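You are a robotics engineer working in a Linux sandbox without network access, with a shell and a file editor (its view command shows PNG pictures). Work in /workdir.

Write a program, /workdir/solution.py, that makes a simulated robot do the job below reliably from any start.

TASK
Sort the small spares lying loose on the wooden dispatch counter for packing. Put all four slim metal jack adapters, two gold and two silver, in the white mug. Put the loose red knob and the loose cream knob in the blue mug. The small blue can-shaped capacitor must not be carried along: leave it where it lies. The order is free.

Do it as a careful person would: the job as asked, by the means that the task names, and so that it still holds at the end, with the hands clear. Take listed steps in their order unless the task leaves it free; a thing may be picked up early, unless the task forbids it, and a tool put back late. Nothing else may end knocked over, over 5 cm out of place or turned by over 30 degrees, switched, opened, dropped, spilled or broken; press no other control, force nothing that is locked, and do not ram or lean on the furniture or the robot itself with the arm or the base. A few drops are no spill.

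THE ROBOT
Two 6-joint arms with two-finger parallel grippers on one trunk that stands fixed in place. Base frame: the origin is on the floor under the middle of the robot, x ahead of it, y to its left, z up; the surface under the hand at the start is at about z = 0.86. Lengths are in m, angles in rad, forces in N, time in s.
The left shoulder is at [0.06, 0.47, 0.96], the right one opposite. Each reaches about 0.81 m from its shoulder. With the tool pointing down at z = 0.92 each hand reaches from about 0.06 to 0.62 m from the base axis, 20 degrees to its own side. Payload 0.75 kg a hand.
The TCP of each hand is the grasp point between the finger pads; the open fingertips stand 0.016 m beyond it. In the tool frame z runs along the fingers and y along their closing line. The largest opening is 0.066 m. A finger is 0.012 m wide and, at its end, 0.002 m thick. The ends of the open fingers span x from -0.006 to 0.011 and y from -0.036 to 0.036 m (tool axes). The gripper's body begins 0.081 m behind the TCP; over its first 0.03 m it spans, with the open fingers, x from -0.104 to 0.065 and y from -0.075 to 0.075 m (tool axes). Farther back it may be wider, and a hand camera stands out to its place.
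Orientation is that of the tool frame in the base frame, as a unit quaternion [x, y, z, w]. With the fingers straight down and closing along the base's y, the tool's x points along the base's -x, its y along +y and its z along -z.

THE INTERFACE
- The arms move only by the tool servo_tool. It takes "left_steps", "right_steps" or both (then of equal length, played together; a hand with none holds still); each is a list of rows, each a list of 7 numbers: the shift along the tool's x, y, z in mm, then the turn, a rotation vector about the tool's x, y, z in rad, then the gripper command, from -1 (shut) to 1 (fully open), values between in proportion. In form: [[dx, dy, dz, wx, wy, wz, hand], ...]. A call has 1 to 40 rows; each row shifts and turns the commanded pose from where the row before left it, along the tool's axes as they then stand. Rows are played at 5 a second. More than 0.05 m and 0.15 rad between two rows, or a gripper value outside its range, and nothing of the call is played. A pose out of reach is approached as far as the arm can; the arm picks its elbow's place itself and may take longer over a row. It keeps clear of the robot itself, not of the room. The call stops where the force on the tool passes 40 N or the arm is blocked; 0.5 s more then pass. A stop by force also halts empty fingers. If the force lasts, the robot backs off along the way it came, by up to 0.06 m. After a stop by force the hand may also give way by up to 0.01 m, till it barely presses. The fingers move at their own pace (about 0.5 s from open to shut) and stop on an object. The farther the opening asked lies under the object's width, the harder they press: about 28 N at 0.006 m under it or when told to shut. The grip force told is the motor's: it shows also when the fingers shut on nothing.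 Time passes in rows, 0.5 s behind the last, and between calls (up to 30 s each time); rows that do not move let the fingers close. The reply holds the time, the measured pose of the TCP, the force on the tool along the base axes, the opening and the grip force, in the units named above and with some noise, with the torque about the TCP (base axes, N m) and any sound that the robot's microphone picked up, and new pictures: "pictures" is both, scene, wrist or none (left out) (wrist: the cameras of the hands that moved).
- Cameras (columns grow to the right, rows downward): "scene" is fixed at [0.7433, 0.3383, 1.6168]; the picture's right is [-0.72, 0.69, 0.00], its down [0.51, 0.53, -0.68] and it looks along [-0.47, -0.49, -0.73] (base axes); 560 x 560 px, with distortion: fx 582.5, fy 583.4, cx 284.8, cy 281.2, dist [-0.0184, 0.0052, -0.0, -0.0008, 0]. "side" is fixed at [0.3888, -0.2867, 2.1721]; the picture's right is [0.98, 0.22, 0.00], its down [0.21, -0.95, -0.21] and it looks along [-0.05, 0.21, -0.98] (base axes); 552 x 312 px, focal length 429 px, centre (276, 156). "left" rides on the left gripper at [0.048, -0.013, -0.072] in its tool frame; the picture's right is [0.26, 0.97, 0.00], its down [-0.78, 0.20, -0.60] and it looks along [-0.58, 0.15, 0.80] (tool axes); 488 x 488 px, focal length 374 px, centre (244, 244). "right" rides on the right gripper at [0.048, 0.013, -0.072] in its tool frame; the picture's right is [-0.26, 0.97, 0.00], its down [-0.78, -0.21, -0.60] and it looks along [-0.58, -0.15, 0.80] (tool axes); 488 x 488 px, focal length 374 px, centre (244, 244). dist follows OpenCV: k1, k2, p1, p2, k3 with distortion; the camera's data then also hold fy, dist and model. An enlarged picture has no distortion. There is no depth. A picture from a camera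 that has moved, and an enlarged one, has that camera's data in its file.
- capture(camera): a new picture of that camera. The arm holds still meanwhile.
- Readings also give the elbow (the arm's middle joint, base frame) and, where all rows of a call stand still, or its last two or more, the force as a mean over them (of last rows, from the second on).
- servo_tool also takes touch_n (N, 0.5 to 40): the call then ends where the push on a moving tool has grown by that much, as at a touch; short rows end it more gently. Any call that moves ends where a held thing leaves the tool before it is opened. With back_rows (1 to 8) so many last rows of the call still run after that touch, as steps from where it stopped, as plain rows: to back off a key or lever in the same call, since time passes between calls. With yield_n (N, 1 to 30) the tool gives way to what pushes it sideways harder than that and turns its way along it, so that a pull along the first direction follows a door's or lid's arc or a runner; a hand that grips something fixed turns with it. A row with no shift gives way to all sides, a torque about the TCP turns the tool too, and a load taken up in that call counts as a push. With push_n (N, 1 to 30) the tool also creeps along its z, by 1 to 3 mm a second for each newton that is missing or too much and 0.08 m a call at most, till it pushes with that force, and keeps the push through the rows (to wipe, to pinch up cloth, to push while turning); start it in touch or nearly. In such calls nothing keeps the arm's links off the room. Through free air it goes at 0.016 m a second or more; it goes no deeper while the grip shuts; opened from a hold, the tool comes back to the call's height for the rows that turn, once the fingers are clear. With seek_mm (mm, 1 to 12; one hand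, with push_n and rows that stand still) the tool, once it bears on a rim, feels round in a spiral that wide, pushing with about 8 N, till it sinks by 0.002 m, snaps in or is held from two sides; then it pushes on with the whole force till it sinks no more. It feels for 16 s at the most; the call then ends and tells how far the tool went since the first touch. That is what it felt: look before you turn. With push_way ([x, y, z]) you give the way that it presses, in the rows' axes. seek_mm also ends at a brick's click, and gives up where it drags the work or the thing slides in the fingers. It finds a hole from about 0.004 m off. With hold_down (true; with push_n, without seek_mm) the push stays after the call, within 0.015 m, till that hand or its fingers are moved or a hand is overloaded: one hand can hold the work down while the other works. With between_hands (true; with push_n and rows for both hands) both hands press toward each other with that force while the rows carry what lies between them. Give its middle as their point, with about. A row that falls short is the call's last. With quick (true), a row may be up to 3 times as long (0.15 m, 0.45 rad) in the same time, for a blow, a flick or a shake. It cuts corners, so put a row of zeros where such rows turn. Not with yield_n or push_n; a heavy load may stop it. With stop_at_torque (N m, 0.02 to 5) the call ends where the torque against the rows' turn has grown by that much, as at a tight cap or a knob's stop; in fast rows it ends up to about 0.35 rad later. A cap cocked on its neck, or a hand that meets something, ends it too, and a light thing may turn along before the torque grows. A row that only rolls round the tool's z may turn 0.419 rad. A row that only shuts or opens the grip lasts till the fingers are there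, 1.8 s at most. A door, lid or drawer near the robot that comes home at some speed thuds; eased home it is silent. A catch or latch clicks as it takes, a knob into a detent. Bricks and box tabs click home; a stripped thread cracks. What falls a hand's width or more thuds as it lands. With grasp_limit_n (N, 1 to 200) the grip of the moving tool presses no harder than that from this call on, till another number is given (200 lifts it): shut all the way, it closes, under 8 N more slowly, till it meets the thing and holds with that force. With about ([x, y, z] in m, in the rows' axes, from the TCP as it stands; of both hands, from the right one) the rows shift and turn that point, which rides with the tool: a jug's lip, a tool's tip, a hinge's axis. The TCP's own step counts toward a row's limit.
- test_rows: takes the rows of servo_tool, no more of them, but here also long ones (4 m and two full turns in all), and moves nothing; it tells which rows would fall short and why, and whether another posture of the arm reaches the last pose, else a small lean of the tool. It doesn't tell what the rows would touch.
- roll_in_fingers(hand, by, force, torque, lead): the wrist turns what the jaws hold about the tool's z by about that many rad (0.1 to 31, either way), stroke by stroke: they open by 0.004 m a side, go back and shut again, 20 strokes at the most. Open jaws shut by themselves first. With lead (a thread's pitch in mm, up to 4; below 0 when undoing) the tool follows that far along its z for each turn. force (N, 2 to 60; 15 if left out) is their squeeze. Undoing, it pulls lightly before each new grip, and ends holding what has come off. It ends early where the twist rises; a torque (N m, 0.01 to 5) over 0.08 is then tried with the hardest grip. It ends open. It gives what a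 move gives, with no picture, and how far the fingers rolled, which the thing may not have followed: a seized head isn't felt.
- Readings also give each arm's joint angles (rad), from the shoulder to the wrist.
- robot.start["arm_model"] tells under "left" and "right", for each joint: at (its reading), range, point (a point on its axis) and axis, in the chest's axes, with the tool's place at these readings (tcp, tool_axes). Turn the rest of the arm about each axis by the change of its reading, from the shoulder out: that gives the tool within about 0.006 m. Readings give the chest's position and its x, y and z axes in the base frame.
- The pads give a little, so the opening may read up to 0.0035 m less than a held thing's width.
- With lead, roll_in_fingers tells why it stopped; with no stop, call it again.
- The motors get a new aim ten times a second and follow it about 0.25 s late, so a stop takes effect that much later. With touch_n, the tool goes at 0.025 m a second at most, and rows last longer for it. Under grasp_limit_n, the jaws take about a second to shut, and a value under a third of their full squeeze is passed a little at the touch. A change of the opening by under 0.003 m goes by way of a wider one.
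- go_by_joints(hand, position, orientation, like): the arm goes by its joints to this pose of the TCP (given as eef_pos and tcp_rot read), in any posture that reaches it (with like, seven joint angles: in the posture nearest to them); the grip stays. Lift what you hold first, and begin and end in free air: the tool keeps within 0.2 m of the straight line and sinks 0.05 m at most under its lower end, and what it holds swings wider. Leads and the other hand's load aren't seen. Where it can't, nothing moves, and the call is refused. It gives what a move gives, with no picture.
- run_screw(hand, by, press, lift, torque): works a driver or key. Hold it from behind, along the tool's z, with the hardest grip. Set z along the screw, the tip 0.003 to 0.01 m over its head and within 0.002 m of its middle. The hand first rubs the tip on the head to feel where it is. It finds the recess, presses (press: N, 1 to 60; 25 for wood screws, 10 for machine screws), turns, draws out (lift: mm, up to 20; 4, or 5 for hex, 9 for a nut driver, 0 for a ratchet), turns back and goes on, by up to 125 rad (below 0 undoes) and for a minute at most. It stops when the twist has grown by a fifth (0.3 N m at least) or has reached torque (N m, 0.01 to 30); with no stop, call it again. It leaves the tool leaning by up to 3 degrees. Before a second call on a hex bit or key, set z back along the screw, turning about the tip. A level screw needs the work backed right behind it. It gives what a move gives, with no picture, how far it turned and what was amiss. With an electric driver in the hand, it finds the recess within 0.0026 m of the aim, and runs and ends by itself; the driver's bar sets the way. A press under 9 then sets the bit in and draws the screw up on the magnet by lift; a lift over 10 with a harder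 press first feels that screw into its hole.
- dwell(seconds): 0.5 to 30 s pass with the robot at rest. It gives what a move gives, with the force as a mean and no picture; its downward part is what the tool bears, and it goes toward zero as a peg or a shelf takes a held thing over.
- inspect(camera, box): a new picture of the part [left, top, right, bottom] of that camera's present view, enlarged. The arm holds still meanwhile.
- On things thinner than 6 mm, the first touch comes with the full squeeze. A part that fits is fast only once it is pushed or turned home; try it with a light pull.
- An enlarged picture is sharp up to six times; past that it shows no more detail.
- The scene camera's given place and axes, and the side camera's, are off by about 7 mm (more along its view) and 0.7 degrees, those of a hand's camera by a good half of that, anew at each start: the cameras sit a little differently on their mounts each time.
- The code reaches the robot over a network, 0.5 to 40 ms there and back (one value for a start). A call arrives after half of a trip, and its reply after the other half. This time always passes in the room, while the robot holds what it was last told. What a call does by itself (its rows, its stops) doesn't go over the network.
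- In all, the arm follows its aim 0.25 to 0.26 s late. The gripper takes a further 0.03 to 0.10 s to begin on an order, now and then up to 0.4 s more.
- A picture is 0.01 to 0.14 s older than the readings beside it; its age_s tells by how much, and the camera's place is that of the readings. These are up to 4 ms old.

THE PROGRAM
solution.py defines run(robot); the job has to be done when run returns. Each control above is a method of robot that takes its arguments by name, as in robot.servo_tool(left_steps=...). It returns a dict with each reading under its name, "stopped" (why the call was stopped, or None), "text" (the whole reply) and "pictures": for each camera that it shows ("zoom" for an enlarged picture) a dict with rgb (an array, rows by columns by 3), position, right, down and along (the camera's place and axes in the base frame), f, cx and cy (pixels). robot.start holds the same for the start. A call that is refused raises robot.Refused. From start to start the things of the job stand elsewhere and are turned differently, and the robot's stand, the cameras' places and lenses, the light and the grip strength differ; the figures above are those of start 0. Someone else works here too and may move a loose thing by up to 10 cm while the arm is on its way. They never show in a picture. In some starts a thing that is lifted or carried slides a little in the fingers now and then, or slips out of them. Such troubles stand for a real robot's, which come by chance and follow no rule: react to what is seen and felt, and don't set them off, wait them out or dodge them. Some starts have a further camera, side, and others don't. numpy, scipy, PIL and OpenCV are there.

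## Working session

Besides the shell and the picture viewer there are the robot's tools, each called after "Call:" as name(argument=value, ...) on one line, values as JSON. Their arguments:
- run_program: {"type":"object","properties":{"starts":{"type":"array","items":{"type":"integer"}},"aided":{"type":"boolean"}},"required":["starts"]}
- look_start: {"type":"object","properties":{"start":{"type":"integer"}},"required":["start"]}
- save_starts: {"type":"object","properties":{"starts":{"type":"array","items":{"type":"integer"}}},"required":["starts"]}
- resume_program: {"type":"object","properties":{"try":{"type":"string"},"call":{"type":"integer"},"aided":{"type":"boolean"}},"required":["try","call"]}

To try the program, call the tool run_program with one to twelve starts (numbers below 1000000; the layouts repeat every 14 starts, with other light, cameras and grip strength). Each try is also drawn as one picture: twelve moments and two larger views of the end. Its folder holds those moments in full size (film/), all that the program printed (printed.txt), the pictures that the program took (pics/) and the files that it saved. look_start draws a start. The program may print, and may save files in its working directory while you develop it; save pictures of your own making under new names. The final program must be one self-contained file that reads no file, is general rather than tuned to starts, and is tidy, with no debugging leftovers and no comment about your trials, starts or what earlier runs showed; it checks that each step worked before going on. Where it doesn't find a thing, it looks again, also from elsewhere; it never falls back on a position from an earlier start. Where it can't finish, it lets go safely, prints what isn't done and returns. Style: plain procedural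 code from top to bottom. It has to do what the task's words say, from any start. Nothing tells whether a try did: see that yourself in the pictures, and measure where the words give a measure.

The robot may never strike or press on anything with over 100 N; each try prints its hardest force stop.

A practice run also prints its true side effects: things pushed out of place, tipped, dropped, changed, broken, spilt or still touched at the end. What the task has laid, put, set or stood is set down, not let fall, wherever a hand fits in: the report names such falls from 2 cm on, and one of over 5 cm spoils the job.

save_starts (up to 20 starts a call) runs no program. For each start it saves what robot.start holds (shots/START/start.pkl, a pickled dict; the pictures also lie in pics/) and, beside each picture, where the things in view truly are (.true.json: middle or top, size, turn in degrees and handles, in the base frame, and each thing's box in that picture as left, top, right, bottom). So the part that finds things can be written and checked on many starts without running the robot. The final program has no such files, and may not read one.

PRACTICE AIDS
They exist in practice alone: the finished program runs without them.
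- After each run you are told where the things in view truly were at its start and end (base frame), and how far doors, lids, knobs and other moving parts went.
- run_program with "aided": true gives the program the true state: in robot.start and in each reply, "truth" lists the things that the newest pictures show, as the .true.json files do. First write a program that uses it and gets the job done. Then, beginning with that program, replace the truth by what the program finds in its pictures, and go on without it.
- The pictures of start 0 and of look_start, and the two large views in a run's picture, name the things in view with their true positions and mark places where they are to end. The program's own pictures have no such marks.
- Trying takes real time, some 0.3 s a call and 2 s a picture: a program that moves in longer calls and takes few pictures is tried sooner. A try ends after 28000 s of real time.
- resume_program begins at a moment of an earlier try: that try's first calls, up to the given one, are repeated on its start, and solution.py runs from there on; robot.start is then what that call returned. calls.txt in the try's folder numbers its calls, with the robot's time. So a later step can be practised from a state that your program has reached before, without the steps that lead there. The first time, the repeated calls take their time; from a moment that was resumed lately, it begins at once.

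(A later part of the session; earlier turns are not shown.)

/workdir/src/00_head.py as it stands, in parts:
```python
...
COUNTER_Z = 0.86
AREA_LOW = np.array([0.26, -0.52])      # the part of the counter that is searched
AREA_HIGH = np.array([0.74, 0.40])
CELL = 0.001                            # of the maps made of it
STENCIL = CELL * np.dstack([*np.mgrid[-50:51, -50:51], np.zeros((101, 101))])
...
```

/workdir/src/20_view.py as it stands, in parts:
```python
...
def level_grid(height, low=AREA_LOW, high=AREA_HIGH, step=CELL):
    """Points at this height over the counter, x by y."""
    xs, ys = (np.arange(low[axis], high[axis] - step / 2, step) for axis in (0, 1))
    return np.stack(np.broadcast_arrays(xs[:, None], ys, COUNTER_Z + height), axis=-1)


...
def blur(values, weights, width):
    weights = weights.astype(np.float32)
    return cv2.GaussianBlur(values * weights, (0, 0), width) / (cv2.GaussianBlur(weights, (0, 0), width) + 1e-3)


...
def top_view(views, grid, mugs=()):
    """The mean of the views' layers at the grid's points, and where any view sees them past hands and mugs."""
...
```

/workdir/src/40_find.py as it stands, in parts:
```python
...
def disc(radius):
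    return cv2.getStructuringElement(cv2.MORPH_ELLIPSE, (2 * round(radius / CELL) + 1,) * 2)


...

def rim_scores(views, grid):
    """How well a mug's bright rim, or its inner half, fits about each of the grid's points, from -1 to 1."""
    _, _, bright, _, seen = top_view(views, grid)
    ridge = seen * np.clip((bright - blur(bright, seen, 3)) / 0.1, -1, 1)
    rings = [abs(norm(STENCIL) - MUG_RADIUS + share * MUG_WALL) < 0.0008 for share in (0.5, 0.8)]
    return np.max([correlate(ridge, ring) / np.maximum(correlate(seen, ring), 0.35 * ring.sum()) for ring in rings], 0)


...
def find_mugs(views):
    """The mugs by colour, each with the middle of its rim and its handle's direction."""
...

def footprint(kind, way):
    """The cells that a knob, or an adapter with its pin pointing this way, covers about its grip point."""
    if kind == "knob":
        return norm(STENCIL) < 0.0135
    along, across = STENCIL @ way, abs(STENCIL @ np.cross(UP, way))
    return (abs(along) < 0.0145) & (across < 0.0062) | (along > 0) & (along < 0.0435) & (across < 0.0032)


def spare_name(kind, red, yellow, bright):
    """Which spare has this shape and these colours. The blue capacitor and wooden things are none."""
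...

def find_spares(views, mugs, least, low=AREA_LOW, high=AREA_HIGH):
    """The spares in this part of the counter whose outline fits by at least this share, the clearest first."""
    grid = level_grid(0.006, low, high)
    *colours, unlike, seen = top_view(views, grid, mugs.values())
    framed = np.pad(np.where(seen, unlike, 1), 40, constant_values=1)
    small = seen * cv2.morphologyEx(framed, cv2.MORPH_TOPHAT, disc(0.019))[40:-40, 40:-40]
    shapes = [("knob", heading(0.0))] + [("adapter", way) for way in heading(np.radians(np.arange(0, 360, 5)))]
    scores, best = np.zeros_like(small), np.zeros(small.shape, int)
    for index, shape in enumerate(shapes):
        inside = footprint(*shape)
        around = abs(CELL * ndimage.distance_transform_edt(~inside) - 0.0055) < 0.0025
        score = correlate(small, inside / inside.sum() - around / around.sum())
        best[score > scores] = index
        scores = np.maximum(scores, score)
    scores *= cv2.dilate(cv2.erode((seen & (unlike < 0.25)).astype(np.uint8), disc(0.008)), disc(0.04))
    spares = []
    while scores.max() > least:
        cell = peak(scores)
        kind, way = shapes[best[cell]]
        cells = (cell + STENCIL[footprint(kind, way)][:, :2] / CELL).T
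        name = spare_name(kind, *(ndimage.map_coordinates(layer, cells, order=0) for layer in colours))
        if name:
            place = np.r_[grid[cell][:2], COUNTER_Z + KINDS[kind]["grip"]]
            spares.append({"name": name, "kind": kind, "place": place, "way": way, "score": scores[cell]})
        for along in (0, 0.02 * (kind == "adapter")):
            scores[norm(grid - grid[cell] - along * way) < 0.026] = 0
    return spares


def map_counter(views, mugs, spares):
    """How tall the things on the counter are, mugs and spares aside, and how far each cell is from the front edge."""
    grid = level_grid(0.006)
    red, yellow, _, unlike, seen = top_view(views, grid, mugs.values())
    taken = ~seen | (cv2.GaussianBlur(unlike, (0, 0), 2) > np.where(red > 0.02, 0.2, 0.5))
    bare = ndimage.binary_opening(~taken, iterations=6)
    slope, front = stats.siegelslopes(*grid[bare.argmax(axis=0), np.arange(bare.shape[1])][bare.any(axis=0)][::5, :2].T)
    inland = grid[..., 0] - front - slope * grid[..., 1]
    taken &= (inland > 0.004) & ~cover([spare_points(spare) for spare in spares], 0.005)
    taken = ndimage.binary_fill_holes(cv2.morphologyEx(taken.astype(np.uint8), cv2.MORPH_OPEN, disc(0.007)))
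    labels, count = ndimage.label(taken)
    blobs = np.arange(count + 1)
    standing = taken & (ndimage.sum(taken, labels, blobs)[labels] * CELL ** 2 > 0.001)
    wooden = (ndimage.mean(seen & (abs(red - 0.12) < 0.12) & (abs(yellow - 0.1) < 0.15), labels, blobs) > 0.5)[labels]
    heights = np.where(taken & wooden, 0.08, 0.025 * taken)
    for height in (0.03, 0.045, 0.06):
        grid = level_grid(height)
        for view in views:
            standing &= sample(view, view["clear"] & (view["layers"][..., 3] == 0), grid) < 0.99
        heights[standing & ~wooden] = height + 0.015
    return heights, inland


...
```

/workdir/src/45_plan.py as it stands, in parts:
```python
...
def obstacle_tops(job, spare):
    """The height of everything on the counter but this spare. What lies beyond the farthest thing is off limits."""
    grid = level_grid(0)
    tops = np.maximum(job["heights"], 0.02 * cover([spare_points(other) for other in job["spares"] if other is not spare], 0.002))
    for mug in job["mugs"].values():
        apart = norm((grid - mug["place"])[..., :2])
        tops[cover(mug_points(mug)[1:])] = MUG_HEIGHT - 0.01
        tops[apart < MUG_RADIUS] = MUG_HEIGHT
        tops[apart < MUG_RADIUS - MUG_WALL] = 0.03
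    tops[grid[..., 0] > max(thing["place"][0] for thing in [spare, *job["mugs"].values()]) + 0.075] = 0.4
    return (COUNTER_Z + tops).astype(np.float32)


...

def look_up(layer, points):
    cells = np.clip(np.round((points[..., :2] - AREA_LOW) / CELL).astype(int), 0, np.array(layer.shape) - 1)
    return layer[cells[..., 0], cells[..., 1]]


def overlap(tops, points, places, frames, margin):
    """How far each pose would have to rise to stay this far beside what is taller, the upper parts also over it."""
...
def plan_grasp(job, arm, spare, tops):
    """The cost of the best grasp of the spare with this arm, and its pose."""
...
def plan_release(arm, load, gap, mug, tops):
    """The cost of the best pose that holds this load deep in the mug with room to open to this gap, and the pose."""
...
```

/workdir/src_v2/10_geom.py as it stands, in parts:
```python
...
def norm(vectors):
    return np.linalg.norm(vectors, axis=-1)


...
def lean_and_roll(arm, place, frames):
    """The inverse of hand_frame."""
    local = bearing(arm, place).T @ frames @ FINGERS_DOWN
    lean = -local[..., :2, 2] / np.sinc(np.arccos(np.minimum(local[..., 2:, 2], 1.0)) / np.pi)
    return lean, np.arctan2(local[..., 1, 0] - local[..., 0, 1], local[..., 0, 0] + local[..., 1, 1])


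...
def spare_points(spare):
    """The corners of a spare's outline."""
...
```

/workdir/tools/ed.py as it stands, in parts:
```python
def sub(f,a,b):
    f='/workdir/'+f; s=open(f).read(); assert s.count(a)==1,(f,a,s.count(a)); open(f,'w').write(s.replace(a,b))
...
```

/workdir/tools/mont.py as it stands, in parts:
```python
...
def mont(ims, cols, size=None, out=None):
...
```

```bash
cd /workdir; for s in 101 103 104; do echo == $s; grep -E "SCRAMBLE|find_spares|TEXT|False" runs/011_start$s/dev.txt | cut -c1-230; done
```

```text
== 101
[30 t=48.2] find_spares gold(346,-128,-50)0.85 silver(393,-67,45)0.84 silver(346,-297,20)0.82 cream(469,-22,0)0.80 gold(346,-222,0)0.77 red(443,-196,0)0.75
[45 t=84.6] SCRAMBLE shadow gold(579,-334,-106)0.85
[67 t=113.8] SCRAMBLE near silver(402,-31,92)0.84
[70 t=119.8] still_there False
[72 t=123.5] pick_up (False, 0.0266)
[72 t=123.5] SCRAMBLED
[102 t=172.2] find_spares silver(416,-275,20)0.81 cream(468,-21,0)0.81 gold(346,-221,0)0.77 silver(405,-33,95)0.77 red(443,-195,0)0.74
[239 t=418.8] find_spares 
[269 t=474.0] find_spares gold(580,-338,-105)0.66
[323 t=571.0] find_spares 
== 103
[30 t=48.8] find_spares gold(336,-296,59)0.84 gold(366,-199,29)0.81 silver(416,-289,-30)0.80 silver(389,-52,-55)0.78 cream(423,107,0)0.77 red(448,-149,0)0.76
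[30 t=48.8] SCRAMBLE none gold adapter shadow
[30 t=48.8] SCRAMBLE none gold adapter shadow
[46 t=82.1] SCRAMBLE near silver(456,-318,-94)0.80
[64 t=111.6] SCRAMBLE drop silver(487,-40,-94)0.78
[79 t=141.9] SCRAMBLE near cream(413,40,116)0.77
[97 t=174.5] SCRAMBLE mug red(527,-223,127)0.76
[97 t=174.5] SCRAMBLED
[127 t=226.8] find_spares silver(493,-32,-95)0.85 gold(337,-295,59)0.82 gold(367,-198,29)0.81 silver(460,-319,-95)0.77 red(534,-216,0)0.71 cream(412,42,0)0.67 silver(695,264,0)0.45
[301 t=515.4] find_spares silver(692,262,5)0.56
== 104
[30 t=48.8] find_spares gold(470,-175,-114)0.89 gold(327,-248,90)0.86 silver(360,-313,-109)0.84 red(466,-37,0)0.82 silver(373,-116,75)0.81 cream(419,127,0)0.77 silver(694,257,0)0.53
[46 t=83.4] SCRAMBLE shadow gold(561,-301,-95)0.89
[62 t=111.7] SCRAMBLE near gold(378,-273,-95)0.86
[80 t=139.9] SCRAMBLE mug silver(511,-263,-138)0.84
[96 t=165.9] SCRAMBLE drop red(463,-106,126)0.82
[111 t=192.5] SCRAMBLE near silver(370,-144,160)0.81
[111 t=192.5] SCRAMBLE none cream knob shadow
[111 t=192.5] SCRAMBLED
[141 t=245.8] find_spares gold(382,-280,-50)0.86 silver(368,-145,160)0.78 cream(419,128,0)0.77 red(499,-40,0)0.73 gold(559,-303,-95)0.72 silver(512,-264,-165)0.72 silver(723,259,180)0.51
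[315 t=541.8] find_spares silver(722,255,180)0.49
```

```bash
cd /workdir; cat tools/t_mc.py; cat > /tmp/t110.py <<'E'
import sys; sys.path.insert(0,'/workdir/tools')
from replay import *
S=source()
sv=surveys(S,'011_start110')
views=sv[-1]
arms=[views[0]['arm'],views[-1]['arm']]
job={'arms':arms,'failed grasps':[]}
job['mugs']=S.find_mugs(views); job['spares']=S.find_spares(views,job['mugs'],.57)
job['heights'],job['inland']=S.map_counter(views,job['mugs'],job['spares'])
sp=job['spares'][0]; tops=S.obstacle_tops(job,sp)
for arm in arms:
    c,g=S.plan_grasp(job,arm,sp,tops)
    print(arm['name'],arm['shoulder'],c, g and np.degrees(np.hstack(S.lean_and_roll(arm,*g))))
    if g:
        task=(S.spare_points(sp)-g[0])@g[1],.022,job['mugs']['white'],tops
        print([S.plan_release(a,*task)[0] for a in arms])
pickle.dump(job,open('/tmp/job110.pkl','wb'))
E
python3 /tmp/t110.py; ls /tmp/job_*
```

```text
import sys,copy; sys.path.insert(0,'/workdir/tools')
from replay import *; from mont import mont
from scipy import ndimage
cv2.setNumThreads(1)
S=source(); seed,N,CLEAR,MAXCL=int(sys.argv[1]),int(sys.argv[2]),float(sys.argv[3]),float(sys.argv[4]); rng=np.random.default_rng(seed)
files=sorted(glob.glob('/tmp/job_*.pkl')); grid=S.level_grid(0); fails=[]; costs=[]; tried=0
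for n in range(N):
    f=files[n%len(files)]; job=pickle.load(open(f,'rb'))
    what=sys.argv[5]; thing=list(job['mugs'].values())[rng.integers(2)] if what=='mug' else job['spares'][rng.integers(6)]
    h=job['heights'].copy()
    for m in job['mugs'].values():
        sh=(S.norm((grid-m['place'])[...,:2])<0.05)|(S.norm((grid-m['place'])[...,:2])<0.12)&(grid[...,0]>m['place'][0]-0.02)&(grid[...,1]<m['place'][1]+0.06)|S.cover(S.mug_points(m)[1:],0.008)
        h[sh]=0
        if m is thing: job['heights'][sh]=0
    occ=(h>0)|(job['inland']<-CLEAR)|(job['inland']>0.345)|S.cover([S.spare_points(s) for s in job['spares'] if s is not thing])|S.cover([p for m in job['mugs'].values() if m is not thing for p in S.mug_points(m)])
    D=ndimage.distance_transform_edt(~occ)*0.001; p0=thing['place'].copy()
    for k in range(300):
        thing['place']=p0+rng.uniform(.04,.1)*S.heading(rng.uniform(0,7))
        if what=='fall': thing['way']=S.heading(rng.uniform(0,7))
        c=S.cover(S.mug_points(thing) if what=='mug' else [S.spare_points(thing)])
        if c.any() and D[c].min()>CLEAR:
            tried+=1
            if D[c].min()<MAXCL: break
    else: continue
    todo=[s for s in job['spares'] if S.norm((s['place']-thing['place'])[:2])<0.1] if what=='mug' else [thing]
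    if what=='mug' and not todo: todo=[next(s for s in job['spares'] if job['mugs'][S.KINDS[s['kind']]['mug']] is thing)]
    job['spares']=todo
    for s in todo:
        job['spares']=[s]; tops=S.obstacle_tops(job,s); pl=S.plan_move(job,s,tops)
        if pl is None:
            fails.append((job.copy(),s,tops)); print(f[-6:-4],s['name'],s['place'][:2],'clear %.3f'%D[c].min(),[round(min(999,S.plan_grasp(job,a,s,tops)[0])) for a in job['arms']],flush=True)
        else:
            arm,g,r=pl; costs.append(S.overlap(tops,S.hand_points(S.KINDS[s['kind']]['gap']),g[0][None],g[1][None],0.001)[0])
print('fails',len(fails),'of',N,'sampled',tried,'plans w/ overlap',np.sort([c for c in costs if c>0]))
ims=[]
for job,s,t in fails[:24]:
    im=cv2.applyColorMap(np.clip((t-.86)/0.12*255,0,255).astype('u1'),cv2.COLORMAP_JET)[...,::-1].copy(); im[S.cover([S.spare_points(s)])]=255
    c=((s['place'][:2]-S.AREA_LOW)*1000).astype(int); im=np.pad(im,((100,100),(100,100),(0,0)))[c[0]:c[0]+200,c[1]:c[1]+200]; ims.append(im[::-1,::-1].copy())
if ims: mont(ims,6,(202,202),'view/mc_%s.png'%what)
left [0.06 0.47 0.96] 0.0021327783499972565 [-0.   -0.   11.77]
[np.float64(inf), np.float64(-1.1206979822493544)]
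right [ 0.06 -0.47  0.96] 5.882980729659225 [ 23.999   0.171 -89.592]
[np.float64(inf), np.float64(-1.09154746289311)]
/tmp/job_00.pkl
/tmp/job_01.pkl
/tmp/job_02.pkl
/tmp/job_03.pkl
/tmp/job_04.pkl
/tmp/job_05.pkl
/tmp/job_06.pkl
/tmp/job_07.pkl
/tmp/job_08.pkl
/tmp/job_09.pkl
/tmp/job_11.pkl
/tmp/job_12.pkl
/tmp/job_13.pkl
```

```bash
cd /workdir; grep -c "release None" runs/0{08,09,10}_*/dev.txt | tr '\n' ' '; grep -h "release None" runs/0{08,09,10}_*/dev.txt | cut -c1-120; cat tools/mont.py; cat > /tmp/tv.py <<'E'
import sys; sys.path.insert(0,'/workdir/tools')
from replay import *
S=source()
rows=[]
for d,k in (('011_start101',1),('011_start103',2)):
    views=surveys(S,d)[k]
    mugs=S.find_mugs(views); grid=S.level_grid(0.006)
    r,y,b,u,seen=S.top_view(views,grid,mugs.values())
    for v in views: v['layers']=np.dstack([v['rgb'],v['rgb'][...,0]]).astype(np.float16)
    rgb=np.dstack(S.top_view(views,grid,mugs.values())[:3]).clip(0,255).astype('u1')
    um=np.dstack([u*255,u*255,np.where(seen,u*255,120)]).astype('u1')
    rows.append(np.hstack([rgb[::-1,::-1],um[::-1,::-1]]))
cv2.imwrite('view/a.png',np.vstack(rows)[...,::-1])
E
python3 /tmp/tv.py
```

```text
runs/008_start57/dev.txt:1 runs/008_start58/dev.txt:1 runs/008_start59/dev.txt:0 runs/008_start60/dev.txt:0 runs/008_start61/dev.txt:0 runs/008_start62/dev.txt:0 runs/008_start63/dev.txt:0 runs/008_start65/dev.txt:1 runs/009_start67/dev.txt:0 runs/009_start68/dev.txt:0 runs/009_start69/dev.txt:0 runs/009_start70/dev.txt:0 runs/009_start71/dev.txt:1 runs/009_start73/dev.txt:0 runs/009_start75/dev.txt:0 runs/009_start76/dev.txt:0 runs/009_start77/dev.txt:0 runs/009_start78/dev.txt:0 runs/010_start66/dev.txt:0 runs/010_start74/dev.txt:0 runs/010_start79/dev.txt:0 runs/010_start80/dev.txt:0 runs/010_start86/dev.txt:0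 runs/010_start88/dev.txt:0 runs/010_start89/dev.txt:0 runs/010_start92/dev.txt:0 runs/010_start97/dev.txt:0 runs/010_start98/dev.txt:0 [100 t=177.4] plan_move cream(554,47,0)0.78 left grasp [ 20  -3 -20] release None
[221 t=369.9] plan_move red(534,-141,0)0.70 right grasp [4 0 5] release None
[93 t=170.3] plan_move red(467,-177,0)0.77 right grasp [  0   0 -16] release None
[120 t=201.8] plan_move cream(554,46,0)0.77 left grasp [ 23  -8 -19] release None
import pickle, sys, numpy as np, cv2
def mont(ims, cols, size=None, out=None):
    if size is None: size=(max(i.shape[1] for i in ims),max(i.shape[0] for i in ims))
    rows=(len(ims)+cols-1)//cols
    M=np.zeros((rows*size[1],cols*size[0],3),np.uint8)
    for k,im in enumerate(ims):
        s=min(size[0]/im.shape[1],size[1]/im.shape[0])
        if s!=1: im=cv2.resize(im,(int(im.shape[1]*s),int(im.shape[0]*s)),interpolation=cv2.INTER_AREA if s<1 else cv2.INTER_CUBIC)
        r,c=divmod(k,cols)
        M[r*size[1]:r*size[1]+im.shape[0],c*size[0]:c*size[0]+im.shape[1]]=im
    if out: cv2.imwrite(out,M[...,::-1])
    return M
if __name__=='__main__':
    cam=sys.argv[1]; ims=[]
    for s in range(int(sys.argv[2]),int(sys.argv[3])):
        d=pickle.load(open(f'shots/{s}/start.pkl','rb'))
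        if cam in d['pictures']:
            im=d['pictures'][cam]['rgb'].copy()
            cv2.putText(im,str(s),(5,25),0,0.8,(255,255,0),2); ims.append(im)
    mont(ims,4,(480,440),f'view/m_{cam}.png')
```

View /workdir/view/a.png

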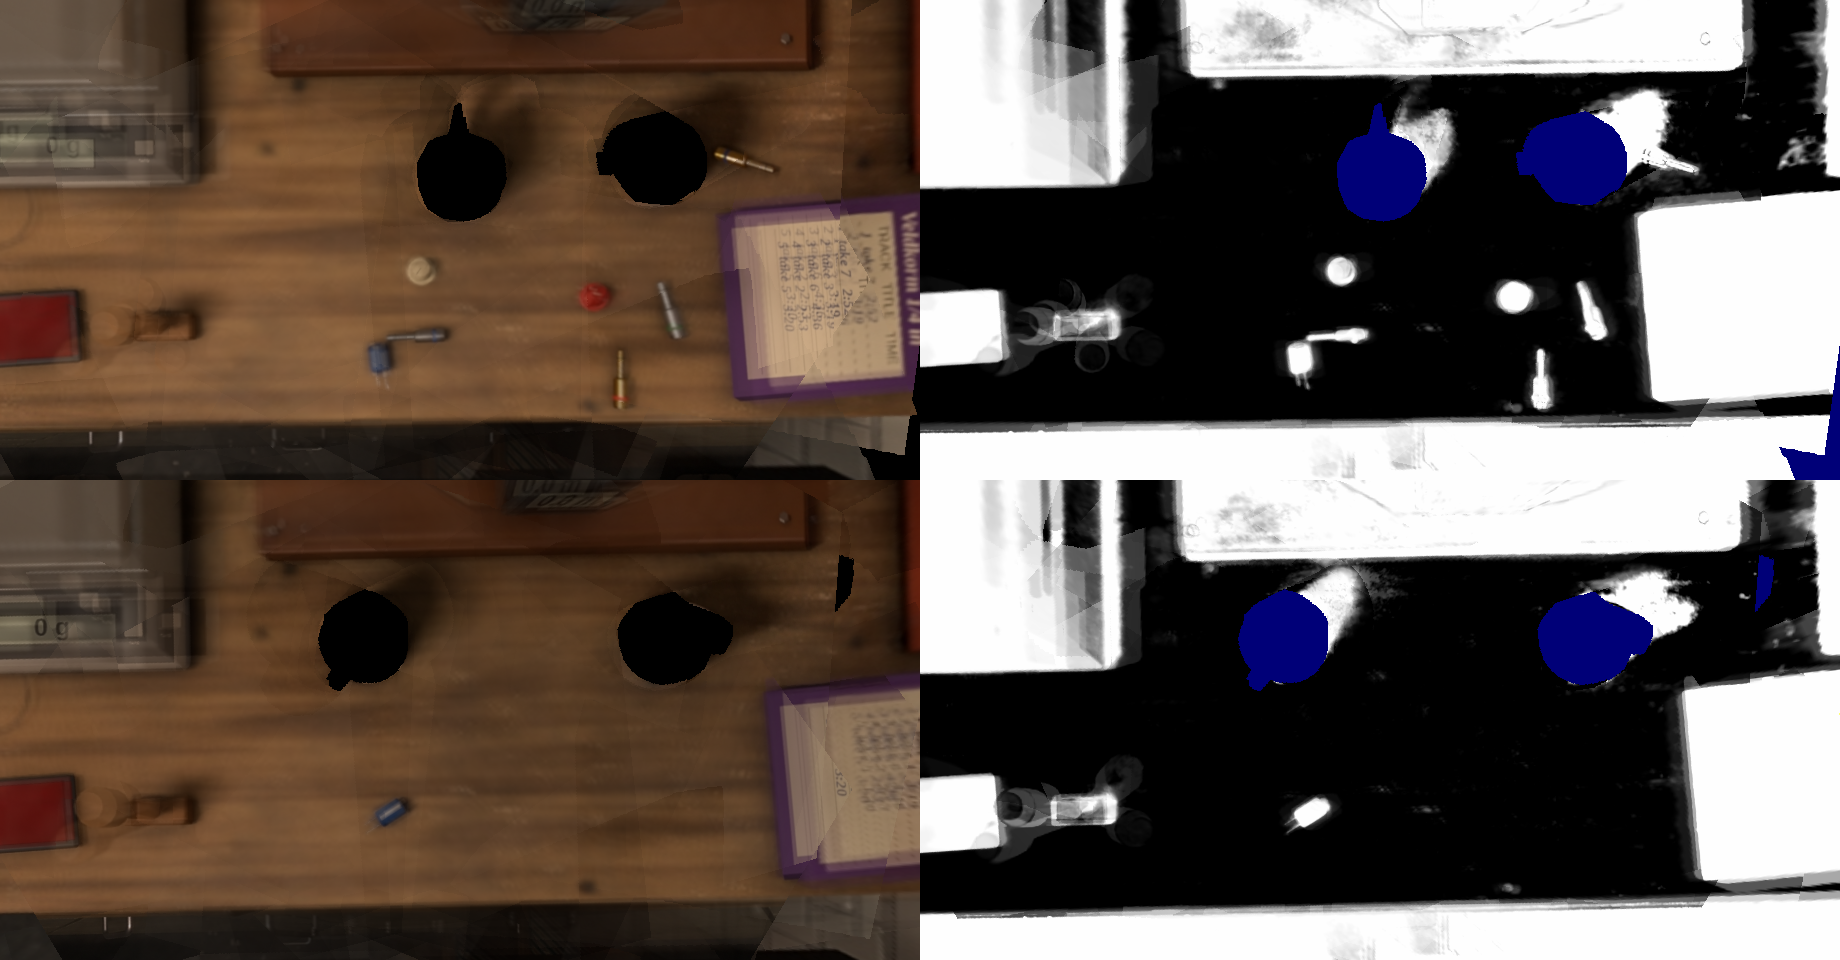

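```bash
cd /workdir; cat tools/ed.py; cp -r src src_v3; cat > tools/mktop.py <<'E'
import sys,os; sys.path.insert(0,'/workdir/tools')
from replay import *
cv2.setNumThreads(1)
S=source(); os.makedirs('/tmp/top',exist_ok=True)
for d in sys.argv[1:]:
    try: sv=surveys(S,d)
    except Exception as e: print(d,'ERR',e); continue
    for k,views in enumerate(sv[:4]):
        mugs=S.find_mugs(views); grid=S.level_grid(0.006)
        T=[l.astype(np.float16) if l.dtype!=bool else l for l in S.top_view(views,grid,mugs.values())]
        pickle.dump((mugs,T),open(f'/tmp/top/{d}_{k}.pkl','wb'))
    print(d,len(sv),flush=True)
E
(python3 tools/mktop.py $(ls runs | grep -E "^011") 009_start67 009_start68 009_start69 > /tmp/a.txt &  python3 tools/mktop.py $(ls runs | grep -E "^010") > /tmp/b.txt; wait); cat /tmp/a.txt /tmp/b.txt | tr '\n' ' '; df -h /tmp | tail -1
```

```text
def sub(f,a,b):
    f='/workdir/'+f; s=open(f).read(); assert s.count(a)==1,(f,a,s.count(a)); open(f,'w').write(s.replace(a,b))
def fun(f,name,text):
    import re
    f='/workdir/'+f; s=open(f).read(); a=s.index('def %s('%name); m=re.search(r'\n\n\n|\n*\Z',s[a:]); open(f,'w').write(s[:a]+text.strip('\n')+s[a+m.start():])
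011_start101 5 011_start102 8 011_start103 3 011_start104 3 011_start110 9 009_start67 2 009_start68 2 009_start69 3 010_start66 3 010_start74 3 010_start79 6 010_start80 2 010_start86 2 010_start88 2 010_start89 4 010_start92 3 010_start97 3 010_start98 3 /dev/vda        252G  4.6G   77G   6% /
```

```bash
cd /workdir; cat > /tmp/sh.py <<'E'
import sys; sys.path.insert(0,'/workdir/tools')
from replay import *; from mont import mont
from scipy import ndimage
S=source(); grid=S.level_grid(0.006); ims=[]
for f in ['011_start101_1','011_start101_2','011_start104_1','011_start103_1','011_start102_1','011_start110_1','010_start66_0','010_start74_0','010_start80_0','010_start88_0','010_start97_0','009_start67_0']:
    mugs,T=pickle.load(open(f'/tmp/top/{f}.pkl','rb')); red,yellow,bright,unlike=[t.astype('f4') for t in T[:4]]; seen=T[4]
    near=np.min([S.norm((grid-m['place'])[...,:2]) for m in mugs.values()],axis=0)<0.12
    m=near&seen&(bright<-0.5)&(grid[...,0]<0.65)&(grid[...,0]>0.56)
    print(f,m.sum(),np.percentile((red+.11*bright)[m],[3,50,97]),np.percentile((yellow+.22*bright)[m],[3,50,97]),bright[m].min())
    shade=near&(bright<0)&(abs(red+.11*bright)<.08)&(abs(yellow+.22*bright)<.16)
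    shade=cv2.morphologyEx(shade.astype('u1'),cv2.MORPH_OPEN,S.disc(0.003))>0
    u2=unlike*~shade
    im=np.dstack([u2*255,np.maximum(u2*255,unlike*90),np.where(seen,u2*255,120)]).astype('u1')
    ims.append(im[130:450,60:660][::-1,::-1].copy())
mont(ims,3,None,'view/a.png')
E
python3 /tmp/sh.py
```

```text
011_start101_1 6042 [-0.066 -0.006  0.054] [-0.084  0.001  0.122] -1.5087891
011_start101_2 5813 [-0.063 -0.011  0.042] [-0.083 -0.004  0.11 ] -1.4941406
011_start104_1 4671 [-0.043 -0.003  0.033] [-0.086 -0.018  0.065] -1.4150391
011_start103_1 6105 [-0.069 -0.001  0.052] [-0.099 -0.011  0.083] -1.2773438
011_start102_1 5895 [-0.077  0.054  0.117] [-0.106  0.05   0.159] -1.4082031
011_start110_1 4957 [-0.078 -0.031 -0.005] [-0.116 -0.06  -0.017] -1.0595703
010_start66_0 4701 [-0.198 -0.034 -0.005] [-0.363 -0.024  0.02 ] -1.1435547
010_start74_0 5193 [-0.093 -0.023  0.016] [-0.124 -0.031  0.037] -1.3671875
010_start80_0 4918 [-0.192 -0.031  0.004] [-0.341 -0.024  0.027] -1.2158203
010_start88_0 5103 [-0.078 -0.008  0.027] [-0.136 -0.01   0.051] -1.3779297
010_start97_0 5965 [-0.051 -0.007  0.039] [-0.089 -0.009  0.077] -1.5449219
009_start67_0 4430 [-0.05  -0.013  0.025] [-0.062  0.002  0.066] -1.3466797
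```

View /workdir/view/a.png

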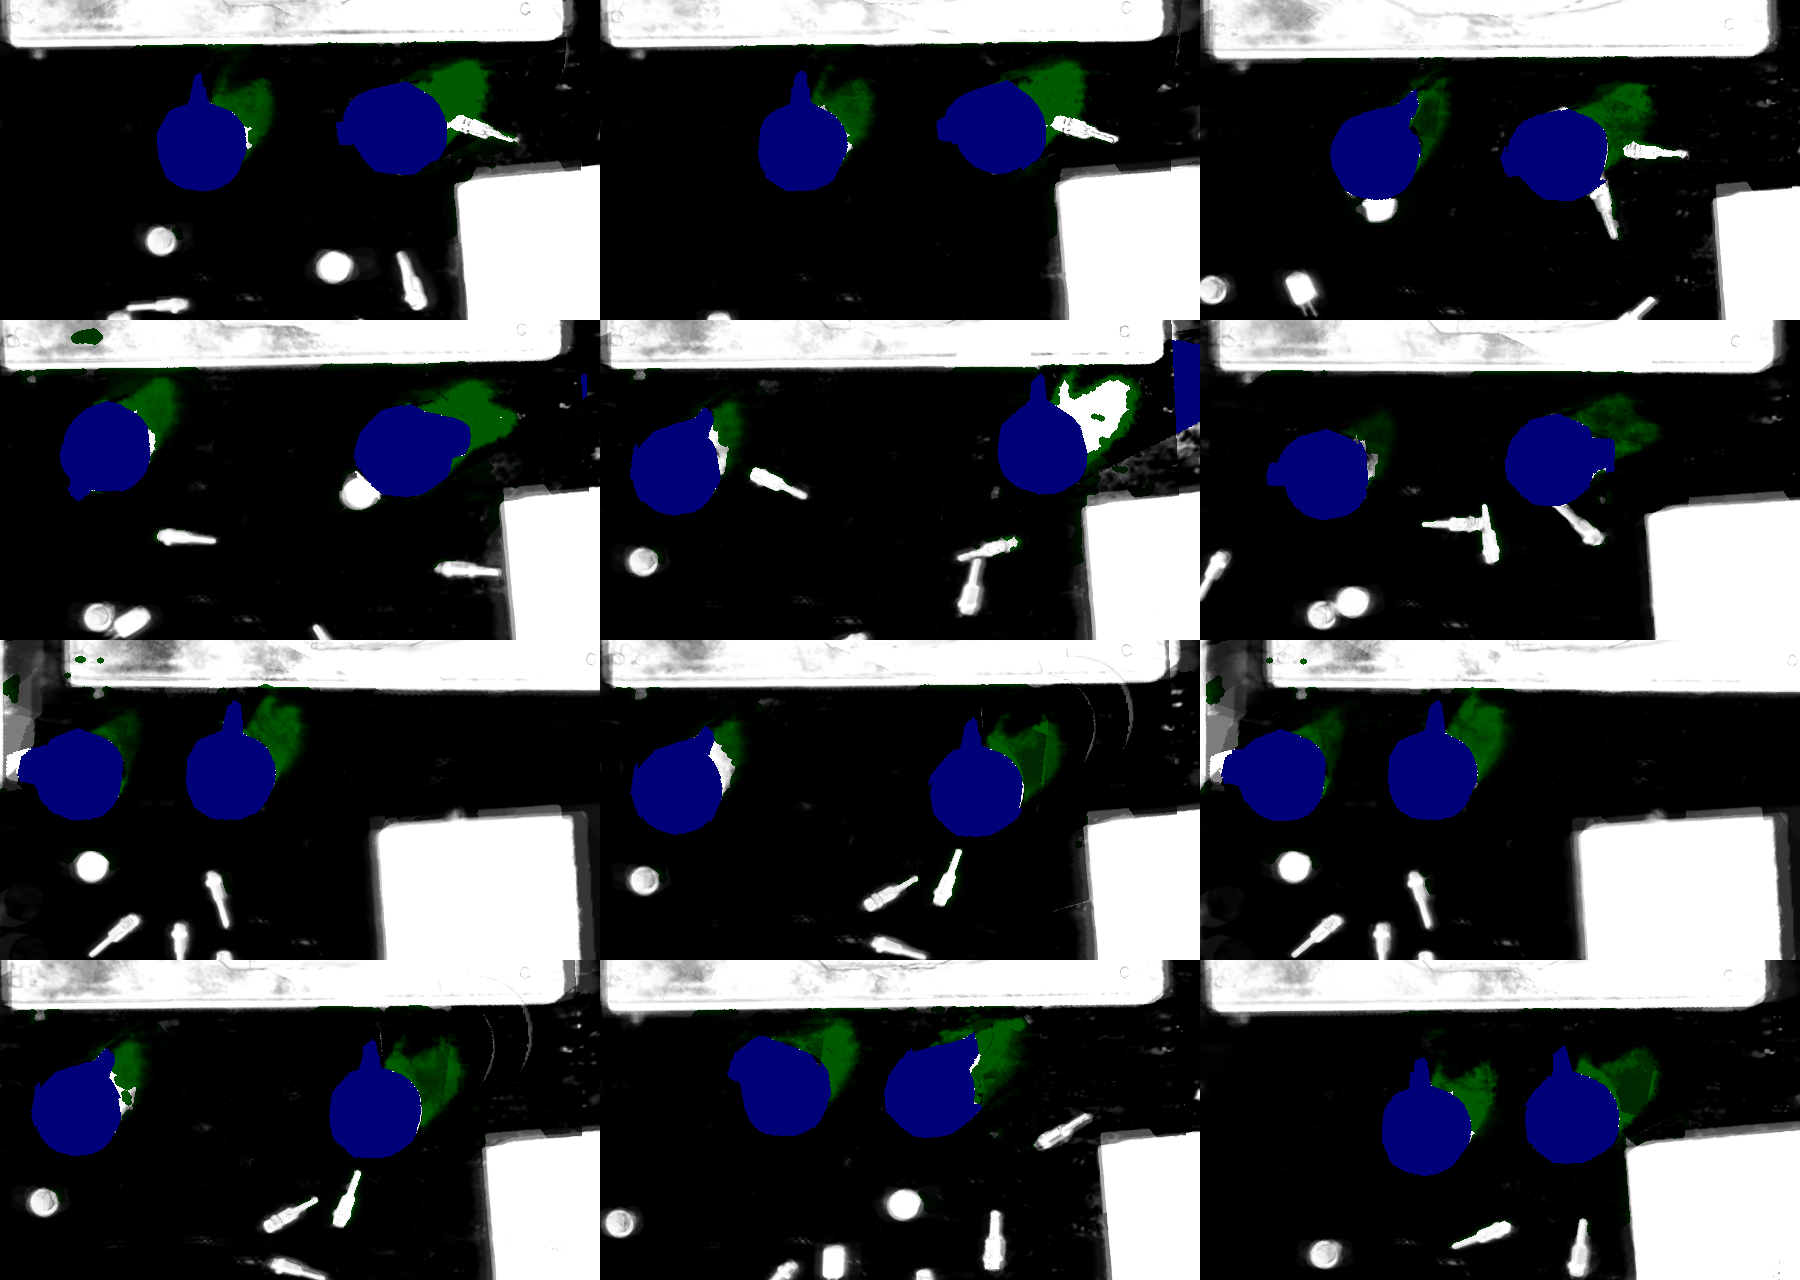

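```bash
cd /workdir; cat > /tmp/e.py <<'E'
import sys; sys.path.insert(0,'/workdir/tools')
from ed import *
sub('src/00_head.py','AREA_LOW = np.array([0.26, -0.52])      # the part of the counter that is searched\nAREA_HIGH = np.array([0.74, 0.40])\n',
 'AREA_LOW = np.array([0.26, -0.52])      # the part of the counter that is mapped\nAREA_HIGH = np.array([0.74, 0.40])\nFARTHEST_PICK = 0.67                    # along x\n')
sub('src/40_find.py','def footprint(kind, way):','''def counter_view(views, mugs):
    """The top view of the counter, in which the mugs' shadows count as bare wood."""
    grid = level_grid(0.006)
    red, yellow, bright, unlike, seen = top_view(views, grid, mugs.values())
    shade = np.any([norm((grid - mug["place"])[..., :2]) < 0.12 for mug in mugs.values()], axis=0) & (bright < 0)
    shade &= (abs(red + 0.11 * bright) < 0.06 * (1 - bright)) & (abs(yellow + 0.22 * bright) < 0.06 * (2 - bright))
    unlike[ndimage.binary_opening(shade, disc(0.003))] = 0
    return red, yellow, bright, unlike, seen


def footprint(kind, way):''')
sub('src/40_find.py','''def find_spares(views, mugs, least, low=AREA_LOW, high=AREA_HIGH):
    """The spares in this part of the counter whose outline fits by at least this share, the clearest first."""
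    grid = level_grid(0.006, low, high)
    *colours, unlike, seen = top_view(views, grid, mugs.values())
''','''def find_spares(views, mugs, least):
    """The spares on the counter whose outline fits by at least this share, the clearest first."""
    grid = level_grid(0)
    *tints, unlike, seen = counter_view(views, mugs)
    bare = seen & (unlike < 0.25)
    tints = [tint - blur(tint, bare, 12) for tint in tints]
''')
sub('src/40_find.py','''    scores *= cv2.dilate(cv2.erode((seen & (unlike < 0.25)).astype(np.uint8), disc(0.008)), disc(0.04))
''','''    scores *= cv2.dilate(cv2.erode(bare.astype(np.uint8), disc(0.008)), disc(0.04)) * (grid[..., 0] < FARTHEST_PICK)
''')
sub('src/40_find.py','''        cells = (cell + STENCIL[footprint(kind, way)][:, :2] / CELL).T
        name = spare_name(kind, *(ndimage.map_coordinates(layer, cells, order=0) for layer in colours))
''','''        points = grid[cell] + STENCIL[footprint(kind, way)]
        name = spare_name(kind, *(look_up(tint, points[look_up(seen, points)]) for tint in tints))
''')
sub('src/40_find.py','''    grid = level_grid(0.006)
    red, yellow, _, unlike, seen = top_view(views, grid, mugs.values())
    taken''','''    grid = level_grid(0)
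    red, yellow, _, unlike, seen = counter_view(views, mugs)
    taken''')
lu='''def look_up(layer, points):
    cells = np.clip(np.round((points[..., :2] - AREA_LOW) / CELL).astype(int), 0, np.array(layer.shape) - 1)
    return layer[cells[..., 0], cells[..., 1]]


'''
sub('src/45_plan.py',lu,'')
sub('src/40_find.py','def rim_scores(',lu.replace('points):\n','points):\n    """What a map of the counter holds at these points."""\n',1)+'def rim_scores(')
E
python3 /tmp/e.py; cat > tools/t_top.py <<'E'
import sys; sys.path.insert(0,'/workdir/tools')
from replay import *
cv2.setNumThreads(1)
S=source(); name=S.spare_name; rec=[]
def sn(kind,r,y,b):
    n=name(kind,r,y,b); rec.append((n,kind,np.mean(r+y<-1),*np.median([r,y,b],axis=1),f)); return n
S.spare_name=sn; out={}
for f in sorted(glob.glob('/tmp/top/*.pkl'))[int(sys.argv[1])::2]:
    mugs,T=pickle.load(open(f,'rb'))
    S.top_view=lambda *a: [t.astype('f4') if t.dtype!=bool else t for t in T]
    sp=S.find_spares([],mugs,.45); out[f]=sp
pickle.dump((rec,out),open('/tmp/rec%s.pkl'%sys.argv[1],'wb'))
E
cat > tools/t_top2.py <<'E'
import pickle,numpy as np
np.set_printoptions(precision=2,suppress=True,linewidth=200)
rec,out=[],{}
for k in '01':
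    a,b=pickle.load(open(f'/tmp/rec{k}.pkl','rb')); rec+=a; out.update(b)
for n in {(r[0],r[1]) for r in rec}:
    v=np.array([r[2:6] for r in rec if r[:2]==n]); print(n,len(v),v.min(0),np.median(v,0),v.max(0))
v=np.array([r[2:6] for r in rec if r[0] is None and r[3]<-.2]); print('cap',len(v),v.min(0),v.max(0))
for f,sp in sorted(out.items()):
    d,k=f[9:-4].rsplit('_',1); old=[l for l in open(f'runs/{d}/dev.txt') if 'find_spares' in l][int(k)].split('find_spares')[1].split()
    if len(old)!=len(sp) or any(s['score']<.66 for s in sp):
        print(f[9:-4],' '.join('%s(%d,%d)%.2f'%(s['name'][:3],*s['place'][:2]*1000,s['score']) for s in sp),'| old',len(old),old[-1:])
E
(python3 tools/t_top.py 0 & python3 tools/t_top.py 1; wait); python3 tools/t_top2.py
```

```text
(None, 'knob') 54 [ 0.   -0.4  -0.59 -0.82] [ 0.26 -0.34 -0.53 -0.34] [ 0.48  0.1   0.06 -0.2 ]
('silver adapter', 'adapter') 66 [ 0.   -0.22 -0.32 -0.34] [ 0.   -0.15 -0.21 -0.11] [ 0.03 -0.12 -0.13  0.38]
('cream knob', 'knob') 36 [ 0.   -0.15 -0.12  0.27] [ 0.   -0.13 -0.1   0.36] [ 0.   -0.11 -0.07  0.48]
('gold adapter', 'adapter') 57 [ 0.    0.    0.21 -0.55] [ 0.    0.06  0.35 -0.23] [0.   0.15 0.58 0.13]
(None, 'adapter') 15 [ 0.   -0.04 -0.76 -0.99] [ 0.    0.08  0.15 -0.38] [0.   0.19 0.18 0.4 ]
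('red knob', 'knob') 31 [ 0.    0.71 -0.08 -0.92] [ 0.    0.84 -0.06 -0.74] [ 0.    0.91  0.01 -0.63]
cap 49 [ 0.13 -0.4  -0.59 -0.55] [ 0.48 -0.31 -0.47 -0.2 ]
009_start68_0 gol(503,-125)0.88 gol(411,-186)0.85 red(426,-12)0.82 cre(465,61)0.79 sil(330,-222)0.73 sil(365,-12)0.70 | old 7 ['silver(724,249,180)0.45']
009_start68_1  | old 1 ['silver(724,246,180)0.49']
010_start74_1 sil(390,-326)0.82 cre(468,95)0.79 sil(404,-145)0.79 | old 4 ['silver(724,255,180)0.57']
010_start79_0 gol(402,-15)0.89 red(467,-176)0.80 sil(395,-133)0.79 sil(490,-287)0.76 gol(331,-181)0.71 cre(330,-33)0.62 | old 7 ['silver(724,255,180)0.47']
010_start79_1 gol(402,-15)0.88 sil(395,-133)0.81 sil(489,-285)0.76 red(467,-175)0.76 gol(331,-181)0.71 cre(330,-32)0.66 | old 6 ['cream(330,-33,0)0.66']
010_start79_2 sil(443,-40)0.79 red(467,-175)0.75 sil(490,-285)0.72 gol(331,-181)0.64 cre(330,-33)0.59 | old 5 ['cream(330,-34,0)0.59']
010_start79_3 sil(444,-37)0.82 red(467,-175)0.78 sil(490,-285)0.77 gol(331,-181)0.75 cre(330,-32)0.70 | old 6 ['silver(724,259,180)0.57']
010_start89_0 gol(366,-197)0.84 gol(335,-293)0.83 sil(416,-288)0.81 red(448,-148)0.80 cre(423,106)0.78 sil(389,-52)0.76 | old 7 ['silver(723,263,180)0.49']
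010_start89_3  | old 1 ['silver(723,269,180)0.56']
010_start92_0 gol(343,-102)0.90 gol(573,-32)0.89 sil(507,-143)0.83 red(486,-58)0.80 sil(412,-23)0.79 cre(471,110)0.77 | old 7 ['silver(720,248,180)0.51']
010_start97_0 red(465,-164)0.81 gol(384,-184)0.80 gol(415,-252)0.80 sil(532,-312)0.80 cre(446,120)0.76 sil(396,-43)0.74 | old 7 ['silver(723,261,180)0.47']
010_start97_1 sil(532,-311)0.82 red(464,-164)0.77 cre(446,120)0.75 sil(396,-42)0.75 | old 5 ['silver(396,-43,135)0.75']
010_start98_0 sil(494,-95)0.89 gol(448,-128)0.87 red(463,15)0.85 gol(363,-265)0.78 cre(432,114)0.76 sil(326,-31)0.65 | old 6 ['silver(326,-32,-45)0.65']
011_start101_0 gol(346,-127)0.85 sil(392,-66)0.84 sil(345,-296)0.83 cre(468,-20)0.82 red(443,-194)0.74 | old 6 ['red(443,-196,0)0.75']
011_start101_1 cre(468,-20)0.83 sil(416,-274)0.82 sil(405,-32)0.77 red(443,-194)0.74 | old 5 ['red(443,-195,0)0.74']
011_start102_0 gol(458,-202)0.96 gol(449,-138)0.88 red(350,-82)0.81 cre(467,97)0.80 sil(403,-144)0.78 sil(338,-256)0.78 | old 7 ['silver(691,262,0)0.50']
011_start102_1 gol(551,-25)0.94 cre(467,97)0.79 sil(388,-111)0.77 gol(483,-260)0.75 sil(428,-227)0.64 | old 6 ['silver(693,261,0)0.51']
011_start102_2 sil(394,-229)0.82 | old 2 ['silver(722,258,180)0.61']
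011_start102_3  | old 1 ['gold(644,-325,-40)0.46']
011_start103_1 sil(493,-32)0.86 gol(337,-294)0.82 gol(367,-197)0.82 sil(460,-317)0.80 red(535,-217)0.75 cre(412,42)0.67 | old 7 ['silver(695,264,0)0.45']
011_start103_2  | old 1 ['silver(692,262,5)0.56']
011_start104_0 gol(470,-175)0.93 red(467,-36)0.88 gol(328,-247)0.86 sil(360,-314)0.84 sil(373,-115)0.81 cre(419,128)0.77 | old 7 ['silver(694,257,0)0.53']
011_start104_1 gol(558,-301)0.91 gol(382,-279)0.86 sil(510,-263)0.78 sil(368,-144)0.78 cre(419,128)0.77 red(500,-39)0.72 | old 7 ['silver(723,259,180)0.51']
011_start104_2  | old 1 ['silver(722,255,180)0.49']
011_start110_2 gol(481,-31)0.90 cre(414,17)0.79 sil(410,97)0.79 | old 4 ['silver(724,247,180)0.45']
```

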